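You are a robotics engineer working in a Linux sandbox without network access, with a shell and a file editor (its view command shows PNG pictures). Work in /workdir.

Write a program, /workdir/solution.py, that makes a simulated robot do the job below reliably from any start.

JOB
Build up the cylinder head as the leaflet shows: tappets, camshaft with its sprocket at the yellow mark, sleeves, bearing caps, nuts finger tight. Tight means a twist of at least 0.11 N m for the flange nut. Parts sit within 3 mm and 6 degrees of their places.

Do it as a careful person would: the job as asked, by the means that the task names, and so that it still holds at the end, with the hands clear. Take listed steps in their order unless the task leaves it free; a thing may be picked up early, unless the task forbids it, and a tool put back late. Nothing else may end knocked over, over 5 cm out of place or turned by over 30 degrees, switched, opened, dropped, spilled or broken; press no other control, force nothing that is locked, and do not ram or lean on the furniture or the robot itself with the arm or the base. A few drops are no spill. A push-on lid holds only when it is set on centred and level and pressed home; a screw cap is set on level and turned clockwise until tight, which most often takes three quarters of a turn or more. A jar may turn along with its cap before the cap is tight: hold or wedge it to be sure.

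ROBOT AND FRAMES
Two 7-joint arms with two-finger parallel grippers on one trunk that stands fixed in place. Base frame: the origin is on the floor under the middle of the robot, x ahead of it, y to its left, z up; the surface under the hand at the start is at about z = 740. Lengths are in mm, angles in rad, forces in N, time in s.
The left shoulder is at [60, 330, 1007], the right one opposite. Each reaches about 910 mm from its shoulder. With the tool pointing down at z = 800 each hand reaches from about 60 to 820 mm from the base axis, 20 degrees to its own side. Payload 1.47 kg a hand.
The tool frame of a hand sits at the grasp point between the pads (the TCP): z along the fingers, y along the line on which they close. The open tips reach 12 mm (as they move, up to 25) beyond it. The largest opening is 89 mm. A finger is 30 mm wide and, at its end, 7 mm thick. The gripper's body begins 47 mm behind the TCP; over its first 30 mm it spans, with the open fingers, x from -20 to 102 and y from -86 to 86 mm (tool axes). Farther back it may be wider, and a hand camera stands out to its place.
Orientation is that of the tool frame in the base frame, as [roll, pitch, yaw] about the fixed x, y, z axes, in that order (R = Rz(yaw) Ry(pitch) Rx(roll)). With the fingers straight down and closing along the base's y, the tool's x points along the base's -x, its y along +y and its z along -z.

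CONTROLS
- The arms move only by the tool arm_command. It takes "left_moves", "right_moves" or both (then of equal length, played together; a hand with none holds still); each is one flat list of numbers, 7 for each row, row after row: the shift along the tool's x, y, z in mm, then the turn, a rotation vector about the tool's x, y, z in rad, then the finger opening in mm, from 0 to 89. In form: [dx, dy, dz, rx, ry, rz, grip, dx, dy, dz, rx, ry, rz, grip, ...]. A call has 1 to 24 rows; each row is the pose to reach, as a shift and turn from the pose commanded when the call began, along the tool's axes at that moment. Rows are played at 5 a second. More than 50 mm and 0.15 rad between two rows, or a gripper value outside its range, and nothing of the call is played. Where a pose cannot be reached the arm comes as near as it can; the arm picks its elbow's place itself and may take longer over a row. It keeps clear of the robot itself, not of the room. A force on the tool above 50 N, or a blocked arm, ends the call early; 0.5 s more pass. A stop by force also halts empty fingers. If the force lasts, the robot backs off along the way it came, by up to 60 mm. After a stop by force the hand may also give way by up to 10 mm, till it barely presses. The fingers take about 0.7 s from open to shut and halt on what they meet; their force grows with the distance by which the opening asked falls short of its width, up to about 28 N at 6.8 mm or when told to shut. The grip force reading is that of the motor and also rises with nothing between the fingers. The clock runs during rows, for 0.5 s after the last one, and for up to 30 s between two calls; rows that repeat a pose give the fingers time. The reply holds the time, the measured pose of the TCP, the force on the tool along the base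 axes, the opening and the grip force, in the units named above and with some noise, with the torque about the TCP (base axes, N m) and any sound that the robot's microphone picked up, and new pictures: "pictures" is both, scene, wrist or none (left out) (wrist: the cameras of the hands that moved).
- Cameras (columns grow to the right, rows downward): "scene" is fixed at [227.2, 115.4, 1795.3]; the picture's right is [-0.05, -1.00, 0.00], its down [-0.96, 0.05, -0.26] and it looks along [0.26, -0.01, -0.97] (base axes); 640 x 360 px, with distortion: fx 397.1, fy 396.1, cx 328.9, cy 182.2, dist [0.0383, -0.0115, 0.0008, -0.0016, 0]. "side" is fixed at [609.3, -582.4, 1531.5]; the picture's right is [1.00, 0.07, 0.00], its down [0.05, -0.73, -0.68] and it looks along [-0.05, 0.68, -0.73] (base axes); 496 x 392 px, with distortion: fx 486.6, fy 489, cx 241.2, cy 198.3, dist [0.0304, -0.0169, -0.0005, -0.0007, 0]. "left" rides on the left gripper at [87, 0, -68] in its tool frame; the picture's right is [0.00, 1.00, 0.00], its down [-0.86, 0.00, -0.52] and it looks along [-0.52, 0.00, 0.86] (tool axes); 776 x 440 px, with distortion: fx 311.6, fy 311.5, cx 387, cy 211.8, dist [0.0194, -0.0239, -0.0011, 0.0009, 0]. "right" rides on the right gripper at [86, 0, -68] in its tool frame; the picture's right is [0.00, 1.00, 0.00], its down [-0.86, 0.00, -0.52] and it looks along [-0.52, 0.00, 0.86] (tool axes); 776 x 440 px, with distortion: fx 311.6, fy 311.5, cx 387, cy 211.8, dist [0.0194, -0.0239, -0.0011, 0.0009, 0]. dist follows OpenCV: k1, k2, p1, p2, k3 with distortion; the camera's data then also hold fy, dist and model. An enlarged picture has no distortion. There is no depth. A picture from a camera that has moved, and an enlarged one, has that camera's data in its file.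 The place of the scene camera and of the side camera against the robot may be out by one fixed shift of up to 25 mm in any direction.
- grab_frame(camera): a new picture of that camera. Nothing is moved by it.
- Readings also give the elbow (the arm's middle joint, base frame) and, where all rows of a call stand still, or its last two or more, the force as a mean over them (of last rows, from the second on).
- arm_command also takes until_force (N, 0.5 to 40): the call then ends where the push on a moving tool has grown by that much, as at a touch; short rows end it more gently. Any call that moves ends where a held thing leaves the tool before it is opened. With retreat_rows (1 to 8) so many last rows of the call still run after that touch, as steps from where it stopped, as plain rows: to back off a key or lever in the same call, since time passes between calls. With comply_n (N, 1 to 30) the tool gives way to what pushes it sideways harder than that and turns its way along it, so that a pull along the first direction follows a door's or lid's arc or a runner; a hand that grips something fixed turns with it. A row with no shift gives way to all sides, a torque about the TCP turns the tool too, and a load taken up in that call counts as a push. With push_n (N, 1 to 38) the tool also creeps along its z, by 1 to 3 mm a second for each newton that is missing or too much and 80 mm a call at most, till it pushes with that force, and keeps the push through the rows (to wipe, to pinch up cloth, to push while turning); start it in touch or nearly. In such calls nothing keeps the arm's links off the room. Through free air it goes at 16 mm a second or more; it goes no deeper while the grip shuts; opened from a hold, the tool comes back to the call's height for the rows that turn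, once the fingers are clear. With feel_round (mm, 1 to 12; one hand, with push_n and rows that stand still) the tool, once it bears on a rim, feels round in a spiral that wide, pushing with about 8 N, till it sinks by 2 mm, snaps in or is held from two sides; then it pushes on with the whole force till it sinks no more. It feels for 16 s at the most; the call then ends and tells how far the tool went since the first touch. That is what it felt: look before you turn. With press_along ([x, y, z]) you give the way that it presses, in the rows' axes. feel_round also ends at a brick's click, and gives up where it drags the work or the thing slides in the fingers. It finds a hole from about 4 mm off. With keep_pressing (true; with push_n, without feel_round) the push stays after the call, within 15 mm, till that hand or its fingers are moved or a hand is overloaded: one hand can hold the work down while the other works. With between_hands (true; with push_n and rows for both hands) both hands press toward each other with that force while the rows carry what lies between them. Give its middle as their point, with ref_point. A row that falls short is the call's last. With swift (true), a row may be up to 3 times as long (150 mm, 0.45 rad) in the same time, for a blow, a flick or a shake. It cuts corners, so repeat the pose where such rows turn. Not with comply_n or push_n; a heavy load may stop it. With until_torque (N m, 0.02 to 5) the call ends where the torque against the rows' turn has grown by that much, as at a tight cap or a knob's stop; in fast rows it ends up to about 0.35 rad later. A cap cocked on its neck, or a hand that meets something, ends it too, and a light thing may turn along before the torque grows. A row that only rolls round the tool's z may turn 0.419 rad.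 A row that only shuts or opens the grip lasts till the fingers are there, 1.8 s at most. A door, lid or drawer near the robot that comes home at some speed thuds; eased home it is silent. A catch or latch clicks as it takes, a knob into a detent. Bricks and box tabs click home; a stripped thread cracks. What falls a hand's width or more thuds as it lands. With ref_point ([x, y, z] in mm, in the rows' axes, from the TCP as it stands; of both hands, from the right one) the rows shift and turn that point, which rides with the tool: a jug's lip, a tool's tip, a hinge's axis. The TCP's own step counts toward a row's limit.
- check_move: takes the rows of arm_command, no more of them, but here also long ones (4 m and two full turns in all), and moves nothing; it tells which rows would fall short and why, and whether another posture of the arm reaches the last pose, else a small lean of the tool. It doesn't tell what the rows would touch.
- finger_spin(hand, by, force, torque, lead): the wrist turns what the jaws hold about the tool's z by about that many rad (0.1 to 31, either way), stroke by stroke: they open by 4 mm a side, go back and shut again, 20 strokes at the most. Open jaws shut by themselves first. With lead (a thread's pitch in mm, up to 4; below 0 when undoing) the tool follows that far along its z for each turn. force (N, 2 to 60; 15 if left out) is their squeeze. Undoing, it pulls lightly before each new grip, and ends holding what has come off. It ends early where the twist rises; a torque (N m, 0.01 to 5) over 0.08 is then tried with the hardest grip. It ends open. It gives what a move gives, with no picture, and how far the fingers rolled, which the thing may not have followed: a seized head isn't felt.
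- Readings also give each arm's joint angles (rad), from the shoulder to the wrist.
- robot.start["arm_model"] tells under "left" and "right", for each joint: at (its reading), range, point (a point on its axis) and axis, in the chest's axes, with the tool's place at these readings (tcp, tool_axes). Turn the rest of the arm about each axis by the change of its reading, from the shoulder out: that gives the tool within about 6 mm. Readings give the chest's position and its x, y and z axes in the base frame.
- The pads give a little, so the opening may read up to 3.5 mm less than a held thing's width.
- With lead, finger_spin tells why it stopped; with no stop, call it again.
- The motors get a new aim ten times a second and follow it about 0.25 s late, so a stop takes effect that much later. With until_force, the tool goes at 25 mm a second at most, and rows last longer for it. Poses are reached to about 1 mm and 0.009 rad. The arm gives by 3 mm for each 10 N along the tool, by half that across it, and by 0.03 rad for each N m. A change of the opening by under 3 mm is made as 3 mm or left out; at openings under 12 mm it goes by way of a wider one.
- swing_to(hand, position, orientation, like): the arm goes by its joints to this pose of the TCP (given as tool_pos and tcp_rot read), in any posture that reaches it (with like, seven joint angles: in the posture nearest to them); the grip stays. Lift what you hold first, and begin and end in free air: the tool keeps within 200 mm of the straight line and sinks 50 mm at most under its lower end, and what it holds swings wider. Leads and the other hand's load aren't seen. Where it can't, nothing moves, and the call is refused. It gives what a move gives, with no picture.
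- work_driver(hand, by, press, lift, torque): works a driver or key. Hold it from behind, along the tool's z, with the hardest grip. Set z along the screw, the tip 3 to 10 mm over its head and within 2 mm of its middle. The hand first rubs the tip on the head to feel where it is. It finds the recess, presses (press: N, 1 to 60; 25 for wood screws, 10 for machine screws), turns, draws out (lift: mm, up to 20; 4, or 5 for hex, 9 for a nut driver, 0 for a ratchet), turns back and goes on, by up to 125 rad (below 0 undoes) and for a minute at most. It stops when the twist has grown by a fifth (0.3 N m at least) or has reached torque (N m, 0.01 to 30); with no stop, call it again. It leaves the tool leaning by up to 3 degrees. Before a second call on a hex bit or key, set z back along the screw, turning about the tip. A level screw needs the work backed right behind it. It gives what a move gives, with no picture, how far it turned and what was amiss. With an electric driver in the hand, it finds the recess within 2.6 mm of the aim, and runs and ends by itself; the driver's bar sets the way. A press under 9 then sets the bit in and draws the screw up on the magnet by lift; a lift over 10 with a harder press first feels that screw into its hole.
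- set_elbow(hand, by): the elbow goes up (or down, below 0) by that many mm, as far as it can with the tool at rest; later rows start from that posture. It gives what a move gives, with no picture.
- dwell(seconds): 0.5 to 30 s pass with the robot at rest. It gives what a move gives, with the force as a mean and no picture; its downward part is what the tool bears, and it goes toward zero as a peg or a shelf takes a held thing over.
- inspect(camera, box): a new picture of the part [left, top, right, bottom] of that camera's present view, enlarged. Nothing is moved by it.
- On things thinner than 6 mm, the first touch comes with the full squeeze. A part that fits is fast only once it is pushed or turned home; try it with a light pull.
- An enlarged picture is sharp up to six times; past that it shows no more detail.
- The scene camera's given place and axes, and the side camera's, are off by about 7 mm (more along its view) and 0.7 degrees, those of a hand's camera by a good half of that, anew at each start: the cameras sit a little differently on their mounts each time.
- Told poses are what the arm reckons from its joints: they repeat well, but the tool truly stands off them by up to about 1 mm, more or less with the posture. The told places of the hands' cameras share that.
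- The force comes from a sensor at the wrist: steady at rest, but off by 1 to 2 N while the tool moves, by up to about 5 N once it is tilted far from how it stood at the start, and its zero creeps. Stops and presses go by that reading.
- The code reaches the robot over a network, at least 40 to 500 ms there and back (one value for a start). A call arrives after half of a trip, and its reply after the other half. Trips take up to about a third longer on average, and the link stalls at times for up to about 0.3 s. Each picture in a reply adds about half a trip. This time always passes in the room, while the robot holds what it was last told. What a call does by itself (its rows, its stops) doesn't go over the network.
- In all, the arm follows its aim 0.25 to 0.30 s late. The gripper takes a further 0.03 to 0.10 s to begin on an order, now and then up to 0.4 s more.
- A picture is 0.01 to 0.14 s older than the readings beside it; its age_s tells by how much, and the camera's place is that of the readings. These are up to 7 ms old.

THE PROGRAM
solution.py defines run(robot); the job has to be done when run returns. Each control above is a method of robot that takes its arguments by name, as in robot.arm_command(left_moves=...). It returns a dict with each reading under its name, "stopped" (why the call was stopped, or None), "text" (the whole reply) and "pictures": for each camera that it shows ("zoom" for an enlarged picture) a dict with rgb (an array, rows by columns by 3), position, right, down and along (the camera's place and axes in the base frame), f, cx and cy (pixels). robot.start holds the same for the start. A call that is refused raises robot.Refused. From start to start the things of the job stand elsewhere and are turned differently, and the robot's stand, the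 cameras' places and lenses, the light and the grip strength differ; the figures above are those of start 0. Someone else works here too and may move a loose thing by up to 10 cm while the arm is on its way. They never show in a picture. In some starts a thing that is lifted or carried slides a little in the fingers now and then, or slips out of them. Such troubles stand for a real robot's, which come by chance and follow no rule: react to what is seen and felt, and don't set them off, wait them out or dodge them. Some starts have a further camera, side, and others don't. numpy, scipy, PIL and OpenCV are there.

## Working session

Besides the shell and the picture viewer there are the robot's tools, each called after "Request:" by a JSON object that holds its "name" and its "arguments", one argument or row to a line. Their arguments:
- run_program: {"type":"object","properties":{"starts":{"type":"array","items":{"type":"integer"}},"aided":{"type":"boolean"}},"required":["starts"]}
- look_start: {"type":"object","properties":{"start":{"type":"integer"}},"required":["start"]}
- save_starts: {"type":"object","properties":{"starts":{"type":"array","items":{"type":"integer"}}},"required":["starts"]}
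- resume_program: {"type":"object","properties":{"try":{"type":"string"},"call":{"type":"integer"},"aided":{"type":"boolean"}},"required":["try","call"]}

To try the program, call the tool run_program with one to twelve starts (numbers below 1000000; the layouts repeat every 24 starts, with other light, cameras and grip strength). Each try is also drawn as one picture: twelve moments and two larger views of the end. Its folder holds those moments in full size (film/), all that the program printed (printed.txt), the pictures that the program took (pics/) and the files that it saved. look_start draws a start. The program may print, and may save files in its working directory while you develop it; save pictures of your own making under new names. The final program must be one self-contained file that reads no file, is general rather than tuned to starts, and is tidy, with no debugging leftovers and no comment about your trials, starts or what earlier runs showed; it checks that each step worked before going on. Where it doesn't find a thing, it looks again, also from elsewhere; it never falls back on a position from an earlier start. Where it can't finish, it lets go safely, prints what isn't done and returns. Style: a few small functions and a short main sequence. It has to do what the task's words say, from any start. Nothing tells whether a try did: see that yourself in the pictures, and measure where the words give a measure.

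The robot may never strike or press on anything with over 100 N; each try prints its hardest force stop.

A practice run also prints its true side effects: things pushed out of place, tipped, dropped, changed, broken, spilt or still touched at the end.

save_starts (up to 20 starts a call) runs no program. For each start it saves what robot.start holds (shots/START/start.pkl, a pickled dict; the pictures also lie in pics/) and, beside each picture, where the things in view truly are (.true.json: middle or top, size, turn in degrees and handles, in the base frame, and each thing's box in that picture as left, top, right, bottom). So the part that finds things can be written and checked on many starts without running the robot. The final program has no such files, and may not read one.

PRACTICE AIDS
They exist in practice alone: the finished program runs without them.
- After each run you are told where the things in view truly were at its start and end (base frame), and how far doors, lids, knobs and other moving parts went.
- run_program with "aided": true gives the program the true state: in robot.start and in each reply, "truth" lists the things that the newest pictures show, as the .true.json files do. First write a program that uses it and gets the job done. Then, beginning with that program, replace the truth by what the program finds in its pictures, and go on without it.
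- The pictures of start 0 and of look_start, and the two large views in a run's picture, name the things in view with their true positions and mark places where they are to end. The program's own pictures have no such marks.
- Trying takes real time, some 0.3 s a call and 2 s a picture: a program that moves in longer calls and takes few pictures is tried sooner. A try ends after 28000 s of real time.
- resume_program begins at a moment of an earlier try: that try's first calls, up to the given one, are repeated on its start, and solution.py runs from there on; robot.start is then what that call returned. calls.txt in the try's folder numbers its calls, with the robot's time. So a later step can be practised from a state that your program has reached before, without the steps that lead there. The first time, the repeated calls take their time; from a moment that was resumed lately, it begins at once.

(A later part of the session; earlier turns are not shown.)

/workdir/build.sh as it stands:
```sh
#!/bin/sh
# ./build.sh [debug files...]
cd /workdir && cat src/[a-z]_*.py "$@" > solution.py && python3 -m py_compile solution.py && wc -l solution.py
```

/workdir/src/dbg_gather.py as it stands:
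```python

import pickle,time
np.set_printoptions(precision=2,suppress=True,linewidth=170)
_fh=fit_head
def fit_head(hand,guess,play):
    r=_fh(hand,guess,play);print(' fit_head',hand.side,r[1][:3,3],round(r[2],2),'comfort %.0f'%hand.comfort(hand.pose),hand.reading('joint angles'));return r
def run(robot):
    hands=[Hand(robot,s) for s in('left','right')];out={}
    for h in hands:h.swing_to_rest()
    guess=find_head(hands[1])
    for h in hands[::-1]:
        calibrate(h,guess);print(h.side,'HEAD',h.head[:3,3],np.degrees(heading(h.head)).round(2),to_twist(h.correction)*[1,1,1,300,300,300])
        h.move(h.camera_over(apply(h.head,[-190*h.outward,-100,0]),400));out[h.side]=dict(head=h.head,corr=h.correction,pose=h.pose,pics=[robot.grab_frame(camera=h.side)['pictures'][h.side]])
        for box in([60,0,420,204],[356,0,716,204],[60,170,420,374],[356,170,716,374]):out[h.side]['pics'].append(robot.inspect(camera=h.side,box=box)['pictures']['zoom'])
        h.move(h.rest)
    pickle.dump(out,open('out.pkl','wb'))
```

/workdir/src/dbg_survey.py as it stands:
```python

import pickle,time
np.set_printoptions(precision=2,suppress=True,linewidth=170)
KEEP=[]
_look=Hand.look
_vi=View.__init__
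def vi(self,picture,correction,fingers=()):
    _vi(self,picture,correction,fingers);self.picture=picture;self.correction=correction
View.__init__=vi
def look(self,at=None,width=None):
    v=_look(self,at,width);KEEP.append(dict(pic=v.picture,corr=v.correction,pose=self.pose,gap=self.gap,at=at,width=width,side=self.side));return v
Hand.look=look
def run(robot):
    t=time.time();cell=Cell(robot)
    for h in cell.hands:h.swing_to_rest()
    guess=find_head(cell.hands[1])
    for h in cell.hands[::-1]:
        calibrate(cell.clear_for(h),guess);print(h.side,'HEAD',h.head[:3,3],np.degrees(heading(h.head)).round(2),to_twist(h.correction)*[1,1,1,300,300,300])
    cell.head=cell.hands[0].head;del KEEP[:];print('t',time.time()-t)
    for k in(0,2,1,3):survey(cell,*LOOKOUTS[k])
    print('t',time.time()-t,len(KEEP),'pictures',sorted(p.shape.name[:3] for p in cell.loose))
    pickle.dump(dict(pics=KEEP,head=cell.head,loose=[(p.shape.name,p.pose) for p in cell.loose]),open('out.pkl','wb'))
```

```bash
cd /workdir && cat src/f_work.py src/g_main.py
```

```text
# ---------------------------------------------------------------- picking and placing

PINCHED = np.array([2, 1, 0.1, 0.005, 0.03, 0.01])    # how far a part can be from where the fingers took it, in tool axes
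SLID = np.array([6, 1, 6, 0.005, 0.15, 0.01])         # the same once it has slid between the pads
ON_BENCH = np.array([2, 2, 1, 0.001, 0.001, 0.004])   # how far the head can be from where an arm reckons it
SEATED = np.array([0.25, 0.25, 5, 0.01, 0.01, 0.03])


def look_at(hand, shape, pose):
    size = norm(np.ptp(shape.edges[:, :3], axis=0))
    return hand.look(shape.middle(pose), min(250, 40 + 1.5 * size))


def holds(plan):
    return plan.hand.grip == 0 and -4 < plan.hand.gap - plan.grasp.width < 1.5


def see_loose(cell, plan):
    """The part's exact pose, seen from just above it. One that was seen from two sides after a fall may be hidden now."""
    hand, part, known = plan.hand, plan.part, list(cell.loose)
    take_stock(hand, cell, Overhead(hand.look(), part.middle, 120))
    if cell.loose != known:
        raise Trouble("a part has been moved")
    cell.loose.remove(part)
    view = look_at(hand, part.shape, part.pose)
    pose, score = locate(view, part.shape, part.pose, 8, blockers=within(120, part.middle, cell.solids()))[0]
    if score > 0.38 and norm(to_twist(inv(part.pose) @ pose)[3:]) < 0.3:
        return pose @ inv(part.pose) @ plan.start
    if part in cell.found:
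        raise Trouble(f"the {part.shape.name} is no longer where it was")
    return plan.start


def reach_down(plan, height, step):
    if plan.hand.feel(raised(plan.start @ plan.grasp.pose, height), step=step):
        raise Trouble(f"the hand met something above the {plan.part.shape.name}")


def pick(cell, plan):
    """Take the part and lift it."""
    hand, grasp, tool = plan.hand, plan.grasp, plan.start @ plan.grasp.pose
    hand.grip = grasp.width + grasp.spare
    hand.travel(raised(tool, max(45, CLEAR - tool[2, 3])))
    reach_down(plan, 40, 5.0)
    plan.start = see_loose(cell, plan)
    reach_down(plan, 25, 5.0)
    hand.settle(hand.aim)
    reach_down(plan, 0, 2.5)
    hand.set_grip(0)
    if hand.gap > 8 and plan.on_bench:   # a part that is only laid aside may turn in the closing fingers
        plan.grasp = replace(grasp, width=hand.gap)
    if not holds(plan):
        raise Trouble(f"the fingers missed the {plan.part.shape.name}")
    plan.held = inv(hand.pose) @ plan.start
    hand.move(raised(hand.aim, 20), step=7.0)


def carry(cell, plan, goal):
    """Bring the tool to this pose, keeping the held part low where the arm can."""
    hand, way = plan.hand, plan_way(cell, plan, goal)
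    if all(hand.comfort(step) > -2 for step in way):
        hand.move(*way, goal, step=20.0)
    else:
        hand.travel(goal, 20.0)


def see_held(plan):
    """Measure how the part sits in the fingers now."""
    hand, shape = plan.hand, plan.part.shape
    view = look_at(hand, shape, hand.pose @ plan.held)
    guess, pads = hand.pose @ plan.held, hand.pose @ frame(z=20)
    still, still_score = refine(view, shape, guess, PINCHED, 1.5, axes=pads)
    slid, slid_score = refine(view, shape, refine(view, shape, guess, SLID, 4.0, axes=pads)[0], SLID, 1.0, axes=pads)
    doubt = max(0.1, 0.05 * abs(apart(slid, view.pose) - apart(still, view.pose)))   # a picture tells little about depth
    pose, score = (slid, slid_score) if slid_score > still_score + doubt and apart(slid, still) > 1.5 else (still, still_score)
    if score < (0.25 if shape is NUT else 0.38) or not holds(plan):
        raise Trouble(f"the {shape.name} is not in the fingers as it was taken")
    plan.held = inv(hand.pose) @ pose


def see_head(cell, hand, view, blockers):
    """The head's pose in this picture, which takes out the arm's and the camera's own errors."""
    pose, score = refine(view, HEAD, hand.head, ON_BENCH, 2.0, cell.built(hand.head) + blockers)
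    return pose if score > 0.4 else hand.head


def lower(plan):
    """Lower the part onto its seat until it may be let go; tells whether it went that far."""
    hand, release = plan.hand, plan.home[2, 3] + plan.drop
    hand.feel(raised(plan.home, plan.drop))
    if hand.pose[2, 3] > release + 1.5 and holds(plan):
        hand.feel_round()
    DEBUG("home", (hand.pose - plan.home)[:3, 3], "tool axes", to_twist(inv(plan.home) @ hand.pose)[:3])
    if hand.pose[2, 3] < release - 1.5:
        hand.move(raised(hand.aim, release - hand.aim[2, 3]), step=5.0)
    return hand.pose[2, 3] < release + 1.5 and holds(plan)


def insert(cell, plan):
    """Line the part up over its seat and bring it on."""
    hand, shape = plan.hand, plan.part.shape
    seat, entry = inv(cell.head) @ plan.goal, HANDLING[shape].entry
    plan.home = hand.head @ seat @ inv(plan.held)
    carry(cell, plan, raised(plan.home, entry + 10))
    for _ in range(3):
        see_held(plan)
        head = see_head(cell, hand, hand.look(apply(plan.goal, [0, 0, entry]), 220), shape.placed(hand.pose @ plan.held))
        plan.home = head @ seat @ inv(plan.held)
        hand.settle(raised(plan.home, entry + 3))
        if start_thread(plan) if shape is NUT else lower(plan):
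            return
        above = raised(plan.home, entry + 10)
        hand.move(raised(hand.aim, (above - hand.aim)[2, 3]), above, step=7.0)
    raise Trouble(f"the {shape.name} does not go onto its seat")


def let_go(plan):
    plan.hand.set_grip(plan.grasp.width + 7)
    plan.hand.move(raised(plan.hand.aim, 45), step=10.0)


def take_anew(cell, plan, height):
    """Grip the part again where it stands this high above its seat."""
    cell.clear_for(plan.hand).grip = plan.grasp.width + 9
    plan.hand.travel(raised(plan.home, height + 25))
    plan.hand.feel(raised(plan.home, height))
    plan.hand.set_grip(0)


def set_down(cell, plan):
    """Put the part down at its goal on the bench if it is still held, and open the fingers."""
    try:
        if plan.held is not None and holds(plan):
            tool = plan.goal @ inv(plan.held)
            carry(cell, plan, raised(tool, 25))
            for force in 3.0, 5.0, 7.0:
                if plan.hand.pose[2, 3] > tool[2, 3] + 7:
                    plan.hand.feel(raised(tool, -8), force, 1.5)
    except Trouble:
        if holds(plan):
            raise
    let_go(plan)


def see_seated(cell, seat, likeness=0.45):
    """How far the part stands above its seat, as seen from here or else from either side; infinite if it is not there."""
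    hand, shape = cell.at_work, seat.shape
    for side in 0, -120, 120:
        if side:
            hand, poses = vantage(cell, [apply(cell.head, [seat.pose[0, 3] + side, -30, 330])], 0.54)
            hand.travel(poses[0])
        view = hand.look(apply(hand.head @ seat.pose, [0, 0, shape.face]), 250 if shape is CAMSHAFT else 150)
        head = see_head(cell, hand, view, shape.placed(hand.head @ seat.pose))
        blockers = HEAD.placed(head) + cell.built(head)
        guesses = [head @ seat.pose @ frame(z=z, yaw=turn) for z in (0, 4, 8, 14) for turn in (NUT.turns if shape is NUT else [0])]
        pose, score = max((refine(view, shape, guess, SEATED, 1.5, blockers) for guess in guesses), key=lambda fit: fit[1])
        if score > likeness:
            return (pose - head @ seat.pose)[2, 3]
    return np.inf


def drop_anew(hand, tool, stud):
    """Lift a sleeve that has caught on the lip of its bore, turn it a little and let it fall again."""
    wide, lifted = hand.grip, raised(tool, 10)
    hand.feel(tool)
    hand.set_grip(0)
    hand.move(lifted, max((spun(lifted, turn, stud) for turn in (-0.3, 0.3)), key=hand.comfort), step=3.0)
    hand.set_grip(wide)


def press_home(cell, seat):
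    """Press on the part with the finger tips. Gives how far it is then felt or seen to stand above its seat."""
    hand, grasp = plan_press(cell, seat)
    cell.clear_for(hand).grip = 2 * grasp.width
    hand.travel(raised(hand.head @ grasp.pose, 35))
    view = hand.look(apply(hand.head @ seat.pose, [0, 0, 0]), 220)
    head = see_head(cell, hand, view, seat.shape.placed(hand.head @ seat.pose))
    tool = head @ grasp.pose
    hand.settle(raised(tool, 25))
    hand.feel(raised(tool, 9))
    hand.set_grip(grasp.width)
    hand.feel(raised(tool, -1))
    for force in 22, 28, 33, 38:
        hand.bear_down(force, tool[2, 3] - 3)
        felt = (hand.pose - tool)[2, 3]
        if felt < 0.8 or hand.gap > grasp.width + 1.7:
            break
    DEBUG("PRESSED", felt.round(1), hand.side, np.degrees(angles_of(tool)).round())
    hand.play(hand.line(hand.aim, hand.pose, 6.0))
    hand.set_grip(2 * grasp.width)
    if seat.shape is SLEEVE and felt > 3:
        drop_anew(hand, tool, (head @ seat.pose)[:3, 3])
    hand.move(raised(hand.aim, 40), step=10.0)
    return max(felt, see_seated(cell, seat))


# ---------------------------------------------------------------- turning a nut

PITCH = 1.25
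TIGHT = 0.12   # N m beyond what the free thread takes


class Turning:
    """A hand on a nut that is on its stud. Angles count clockwise from where a stroke begins."""

    def __init__(self, plan):
        self.hand, self.grasp = plan.hand, inv(plan.held)
        self.nut = raised(plan.home @ plan.held, (self.hand.aim - plan.home)[2, 3])

    @property
    def angle(self):
        return -heading(inv(self.nut) @ self.hand.aim @ inv(self.grasp))

    def path(self, angle, push=0.0):
        angles = np.linspace(self.angle, angle, 2 + int(abs(angle - self.angle) / 0.135))[1:]
        return [raised(self.nut, -push - PITCH * a / (2 * np.pi)) @ frame(yaw=-a) @ self.grasp for a in angles]

    def turn(self, by, push=0.0, **options):
        """Turn on, at most to the end of the stroke; tells whether that was stopped."""
        if self.angle > STROKE - 0.03:
            self.grip_anew()
        stopped = self.hand.play(self.path(min(STROKE, self.angle + by), push), **options)
        DEBUG("turn", "a %.1f" % np.degrees(self.angle), (self.hand.pose @ inv(self.grasp))[:3, 3], self.nut[:3, 3], "tw %.2f" % self.twist(), self.hand.reading("wrist_force"), self.hand.gap, self.hand.reading("finger_force"), stopped)
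        return stopped

    def grip_anew(self):
        """Open, go back by one flat and shut again."""
        self.nut = raised(self.nut, -PITCH / 6)
        back = self.path(0.0)
        stopped = self.hand.play([self.hand.aim] + back + back[-1:] * 2, [22.0] * (len(back) + 2) + [0.0])
        if stopped or not 10 < self.hand.gap < 15.5:
            raise Trouble("the fingers lost the nut")

    def twist(self):
        """The torque on the tool about the stud."""
        lever = (self.hand.pose - self.nut)[:3, 3] / 1000
        return self.hand.reading("torque")[2] + np.cross(lever, self.hand.reading("wrist_force"))[2]


def start_thread(plan):
    """Set the nut on its stud and turn it by one flat; tells whether it then holds against a light pull."""
    hand = plan.hand
    if not hand.feel(raised(plan.home, 1), 4.0, 1.5):
        return False
    Turning(plan).turn(STROKE, push=3.0)
    resting = raised(hand.aim, 3.3)
    hand.play([resting] + [raised(resting, 4)] * 3)
    caught = (hand.pose - resting)[2, 3] < 1.5 and holds(plan)
    DEBUG("pull", hand.reading("wrist_force")[2], (hand.pose - resting)[:3, 3])
    if caught:
        hand.play([resting] * 2)
    return caught


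def screw_down(plan):
    """Run the started nut down and tighten it; tells whether the twist was reached."""
    hand, turning, free = plan.hand, Turning(plan), [(0.0, 13.0)] * 3
    for _ in range(55):
        snug = turning.turn(STROKE, until_torque=0.15)
        twist, gap = np.median(free, axis=0)
        free.append((turning.twist(), hand.gap))
        if snug or turning.twist() > twist + 0.08:
            twists = []
            for _ in range(5):
                turning.turn(np.radians(4))
                twists.append(turning.twist() - twist)
            DEBUG("TIGHT?", len(free), np.array(twists), "free", twist, gap, hand.gap)
            if np.mean(twists[2:]) > TIGHT or hand.gap > gap + 0.9:
                return np.mean(twists[2:]) > TIGHT
    return False


def tighten(cell, seat, plan):
    """Screw the nut down; where the fingers lose it, take it anew. Gives how far it then stands above its seat."""
    for _ in range(5):
        try:
            tight = holds(plan) and screw_down(plan)
        except Trouble:
            tight = False
        felt = (plan.hand.pose - plan.home)[2, 3] if tight else np.inf
        let_go(plan)
        seen = see_seated(cell, seat)
        if tight or seen == np.inf:
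            return min(felt, seen)
        take_anew(cell, plan, min(seen, HANDLING[NUT].entry))
    raise Trouble("the nut does not get tight")


# ---------------------------------------------------------------- one part from the bench to its seat

def fetch(cell, seat):
    """Bring a part onto the seat; after a step that failed, look about and begin again."""
    for _ in range(14):
        plan = choose(cell, seat)
        cell.clear_for(plan.hand).park()
        try:
            pick(cell, plan)
            if not plan.on_bench:
                insert(cell, plan)
                return plan
        except Trouble:
            plan.goal = plan.start
            plan.hand.shunned.append(plan.hand.aim)
        slipped = plan.home is not None and not holds(plan) and norm((plan.hand.pose - plan.home)[:2, 3]) < 40
        set_down(cell, plan)
        if slipped and see_seated(cell, seat, 0.58) < HANDLING[seat.shape].entry + 2:
            return plan
        search_for(cell, plan.part.shape, [plan.part.shape.middle(plan.goal)])
    raise Trouble(f"no {seat.shape.name} could be brought onto its seat")


def bring_home(cell, seat, plan):
    """Let the part go and help it down if need be. Gives how far it then stands above its seat."""
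    let_go(plan)
    height = np.inf if seat.shape is SLEEVE else see_seated(cell, seat)
    for _ in range(4):
        if 4 < height < 30 and seat.shape is CAP:
            take_anew(cell, plan, height)
            plan.hand.feel_round()
            let_go(plan)
            height = see_seated(cell, seat)
        if height > 1.8 and HANDLING[seat.shape].presses:
            height = press_home(cell, seat)
    return height


def mount(cell, seat):
    """Fit a part on the seat; where it is then not found there, look for it and begin again."""
    for _ in range(4):
        plan = fetch(cell, seat)
        height = (tighten if seat.shape is NUT else bring_home)(cell, seat, plan)
        if height < np.inf:
            break
        search_for(cell, seat.shape, [seat.shape.middle(plan.goal)])
    if height > 3:
        raise Trouble(f"the {seat.shape.name} is not home")
    cell.mounted.append(seat)

# ---------------------------------------------------------------- the job

def get_ready(cell):
    for hand in cell.hands:
        hand.swing_to_rest()
    cell.head = find_head(cell.hands[1])
    for hand in cell.hands[::-1]:
        calibrate(cell.clear_for(hand), cell.head)
    cell.head = cell.hands[0].head


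def withdraw(hand):
    """Put down what is still held, right below, and take the hand away."""
    if hand.gap > hand.grip + 3:
        hand.feel(raised(hand.aim, BENCH + 20 - hand.aim[2, 3]), 4.0)
    hand.set_grip(hand.gap + 7)
    hand.park()


def run(robot):
    cell = Cell(robot)
    try:
        get_ready(cell)
        survey(cell)
        for seat in SEATS:
            mount(cell, seat)
            if seat.shape is CAMSHAFT:
                survey(cell)
    except Trouble as trouble:
        print(f"Stopped: {trouble}. Not done:", ", ".join(seat.shape.name for seat in SEATS[len(cell.mounted):]))
    for hand in cell.hands:
        try:
            withdraw(hand)
        except Trouble as trouble:
            print(f"The {hand.side} hand is not clear: {trouble}")
```

```bash
cd /workdir && cp -r src bak/src_044_debuglines && sed -i '/^ *DEBUG(/d' src/d_parts.py src/f_work.py && mv src/dbg_gather.py src/dbg_survey.py w/ && ./build.sh && grep -n "DEBUG\|angles_of\|open(" solution.py; python3 -m pyflakes solution.py 2>&1 | head; python3 - <<'E'
import ast,re
s=open('/workdir/solution.py').read()
t=ast.parse(s)
names=[]
for n in ast.walk(t):
    if isinstance(n,(ast.FunctionDef,ast.ClassDef)): names.append(n.name)
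    if isinstance(n,(ast.Import,ast.ImportFrom)): names+= [a.asname or a.name for a in n.names]
for n in t.body:
    if isinstance(n,ast.Assign):
        for x in ast.walk(n.targets[0]):
            if isinstance(x,ast.Name): names.append(x.id)
for n in names:
    if len(re.findall(r'\b'+n+r'\b',s))<2: print("unused",n)
print(max(len(l) for l in s.splitlines()))
E
tail -30 /tmp/p1.txt
```

```text
1624 solution.py
python3.13: No module named pyflakes
unused run
142
0 sm:l0d5c11 la:l0d5c9 sm:r15d8c12 la:l0d5c9 sm:l0d5c10 la:l15d8c10 ca:l8d0c7 sl:l0d8c14P-0 sl:l8d12c21P-0 be:l0d3.5c6 be:l15d0c45 nu:l15d0c11 nu:l20d0c14 nu:l20d0c17 nu:r8d0c17 t100
1 sm:r8d5c14 la:l8d5c15 sm:r8d5c10 la:l8d5c8 sm:l0d5c10 la:r0d5c9 *nu:r8d0c12 ca:r8d0c8 sl:l0d8c16P-0 sl:r15d12c18P-0 be:l8d0c25 be:l25d0c33 nu:l15d0c15 nu:r15d0c12 nu:r15d0c14 nu:r20d0c19 t114
2 sm:r8d5c9 la:r8d5c14 sm:r0d5c8 la:l15d8c14 sm:l8d5c14 la:r0d5c9 ca:r8d0c7 sl:r8d8c15P-0 sl:r8d12c16P-0 be:l15d2c8 be:r20d3.5c17 nu:r20d0c15 nu:r8d0c13 nu:r15d0c14 nu:r12d0c24 t96
3 sm:r0d5c7 la:l0d5c8 sm:r0d5c8 la:l0d5c8 sm:r15d8c9 la:l15d8c10 *nu:r0d0c12 ca:r0d0c6 sl:r8d8c16P-0 sl:r15d12c19P-0 be:l0d3.5c5 be:l0d3.5c31 nu:r15d0c12 nu:r0d0c11 nu:r0d0c11 nu:r0d0c14 t126
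4 sm:l15d8c17 la:l15d5c17 sm:r15d8c14 la:l8d5c10 sm:l8d5c10 la:r8d5c10 ca:r8d0c14 sl:r15d8c17P-0 sl:r20d8c19P-0 be:l8d2c8 be:l20d3.5c26 nu:l25d0c18 nu:r25d0c18 nu:r20d0c16 nu:r35d0c47 t88
5 sm:r8d5c13 la:r25d8c17 sm:r8d5c10 la:l8d5c13 sm:l8d5c9 la:r0d5c10 *nu:r8d0c10 ca:r8d0c8 sl:r15d8c17P-0 sl:r20d8c20P-0 be:l8d2c7 be:l30d0c47 nu:r25d0c16 nu:r15d0c14 nu:r8d0c14 nu:r8d0c11 t123
6 sm:r8d5c12 la:r15d5c16 sm:r0d5c10 la:l8d5c10 sm:l8d5c10 la:r0d5c9 *nu:r0d0c12 ca:r8d0c7 sl:r8d8c15P-0 sl:r15d12c19P-0 be:l8d2c6 be:l15d3.5c26 nu:l15d0c15 nu:r15d0c13 nu:l15d0c12 nu:r0d0c12 t92
7 sm:r0d5c7 la:r0d5c11 sm:r0d5c7 la:l8d5c8 sm:l0d5c8 la:r0d5c8 *nu:r0d0c9 ca:r0d0c7 sl:r0d8c15P-0 sl:l15d12c21P-0 be:l8d2c6 be:l25d0c55 nu:r8d0c12 nu:r0d0c11 nu:r8d0c21 nu:r35d0c45 t110
8 sm:r0d5c9 la:r0d5c11 sm:r0d5c8 la:l15d5c12 sm:l8d5c10 la:r0d5c10 ca:r0d0c7 sl:r8d8c14P-0 sl:r15d12c19P-0 be:l20d0c30 be:l35d0c50 nu:r8d0c13 nu:r0d0c14 nu:r0d0c12 nu:r12d0c64 t88
9 sm:l15d5c15 la:l8d5c11 sm:r20d10c17 la:l0d5c9 sm:l0d5c9 la:r20d8c13 *nu:r8d0c10 ca:l15d0c11 sl:l0d8c15P-0 sl:l8d12c20P-0 be:l8d2c8 be:l15d3.5c14 nu:l15d0c14 nu:r30d0c30 nu:r30d0c30 *nu:r35d3cinf nu:l15d0c13 t85
10 sm:r8d5c11 la:l8d5c13 sm:r15d5c10 la:l0d5c9 sm:l0d5c10 la:r0d5c9 ca:r8d0c8 sl:r8d8c16P-0 sl:l20d8c21P-0 be:l15d2c7 be:l20d0c30 nu:r20d0c17 nu:r8d0c12 nu:r20d0c21 nu:r15d0c26 t94
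11 sm:l15d5c14 la:l8d5c11 sm:r8d5c8 la:l0d5c10 sm:l0d5c9 la:r0d5c9 ca:l8d0c9 sl:l0d8c14P-0 sl:l8d12c21P-0 be:l15d2c7 be:l8d0c37 nu:l15d0c13 nu:r15d0c15 nu:r20d0c16 nu:r8d0c11 t82
12 sm:r15d5c23 la:r30d8c21 sm:r15d8c14 la:l20d10c20 sm:l15d5c14 la:r8d5c10 *nu:r15d0c12 ca:r15d0c13 sl:l15d8c18P-8 sl:l25d8c23P-0 be:r25d3.5c21 be:l25d3.5c34 nu:l30d0c19 nu:r20d0c16 nu:l15d0c14 nu:r8d0c25 t77
13 sm:l20d8c23 la:r30d8c31 sm:r20d10c16 la:l20d10c17 sm:l15d5c14 la:r20d8c12 *nu:r15d0c10 ca:r15d0c22 sl:l15d8c18P-8 sl:r25d8c23P-8 be:l15d2c9 be:l20d3.5c36 nu:l25d0c19 nu:r25d0c18 nu:l20d0c14 nu:r15d0c13 t81
14 sm:r0d5c8 la:l0d5c8 sm:r0d5c8 la:l0d5c7 sm:r0d5c8 la:l15d8c9 *nu:r0d0c13 ca:l8d0c6 sl:r0d8c13P-0 sl:r8d12c16P-0 be:r8d2c5 be:l8d3.5c10 nu:r0d0c11 nu:r0d0c13 nu:r12d0c14 nu:r15d0c15 t140
15 sm:l15d8c15 la:l15d5c17 sm:r15d8c16 la:l8d5c12 sm:l8d5c12 la:r20d8c12 *nu:r15d0c12 ca:l8d0c11 sl:l0d8c16P-0 sl:r20d8c19P-8 be:l8d2c6 be:l15d0c41 nu:l20d0c14 nu:l25d0c19 nu:r35d0c29 nu:r25d0c45 t101
16 sm:r8d5c10 la:r8d5c14 sm:r8d5c7 la:l15d8c15 sm:l8d5c12 la:r0d5c9 *nu:r8d0c11 *nu:r0d0c13 ca:r8d0c8 sl:r15d8c16P-0 sl:l25d8c23P-0 be:l15d2c8 *be:l0d0c6 be:r0d3.5c10 nu:r20d0c15 nu:r15d0c14 nu:l15d0c14 nu:r0d0c12 t100
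17 sm:r0d5c8 la:l8d5c9 sm:r0d5c10 la:l0d5c7 sm:l0d5c7 la:r0d5c9 *nu:r12d0c14 ca:r0d0c8 sl:r8d8c14P-0 sl:r8d12c16P-0 be:r8d2c5 be:l8d3.5c51 nu:r8d0c12 nu:r12d0c15 nu:r22d0c19 nu:r8d0c32 t131
18 sm:r0d5c9 la:r8d5c11 sm:r0d5c9 la:l15d5c11 sm:l8d5c10 la:r0d5c9 ca:r8d0c9 sl:l8d8c16P-0 sl:r8d12c16P-0 be:l8d2c6 be:l20d3.5c25 nu:r15d0c14 nu:r8d0c12 nu:r0d0c12 nu:r0d0c11 t127
19 sm:r0d5c8 la:r0d5c10 sm:r0d5c9 la:r0d5c12 sm:r8d5c9 la:r12d8c11 *nu:r0d0c10 ca:r0d0c7 sl:r0d8c13P-0 sl:r0d12c16P-0 be:l15d2c8 be:r15d3.5c16 nu:r8d0c12 nu:r0d0c11 nu:r0d0c13 nu:r12d0c18 t107
20 sm:r0d5c9 la:l0d5c7 sm:r0d5c9 la:l0d5c8 sm:r0d5c6 la:l8d5c5 ca:l0d0c5 sl:r0d8c14P-0 sl:r8d12c17P-0 be:r8d2c6 be:r8d0c25 nu:l0d0c10 nu:r0d0c13 nu:l15d0c15 nu:r12d0c15 t103
21 sm:l20d8c22 la:r30d8c36 sm:r20d10c16 la:l15d8c17 sm:l15d5c14 la:r15d5c13 ca:l15d0c28 sl:l15d8c17P-8 sl:r20d8c18P-8 be:l30d0c45 *be:l20d0c29 be:r20d3.5c17 nu:l25d0c18 nu:r25d0c22 nu:r30d0c25 nu:r15d0c21 t67
22 sm:l30d10c50 la:r35d10c39 sm:r20d10c17 la:l25d10c25 sm:l25d10c16 la:r15d5c14 *nu:r20d0c20 ca:r20d0c34 sl:l20d8c20P-15 sl:r20d8c19P-8 be:l20d2c20 *be:l30d0c29 be:r15d3.5c15 nu:l35d0c26 nu:r30d0c20 nu:r25d0c21 nu:r30d0c49 t63
23 sm:r0d5c8 la:r0d5c11 sm:r0d5c8 la:l8d5c12 sm:r15d8c10 la:r0d5c10 *nu:r0d0c11 ca:r0d0c7 sl:r8d8c14P-0 sl:r0d12c16P-0 be:r15d2c11 be:r20d3.5c19 nu:r15d0c14 nu:r8d0c12 nu:l15d0c13 nu:r0d0c12 t107
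```

```bash
cd /workdir && cp solution.py bak/solution_045.py
```

```text
(no output)
```

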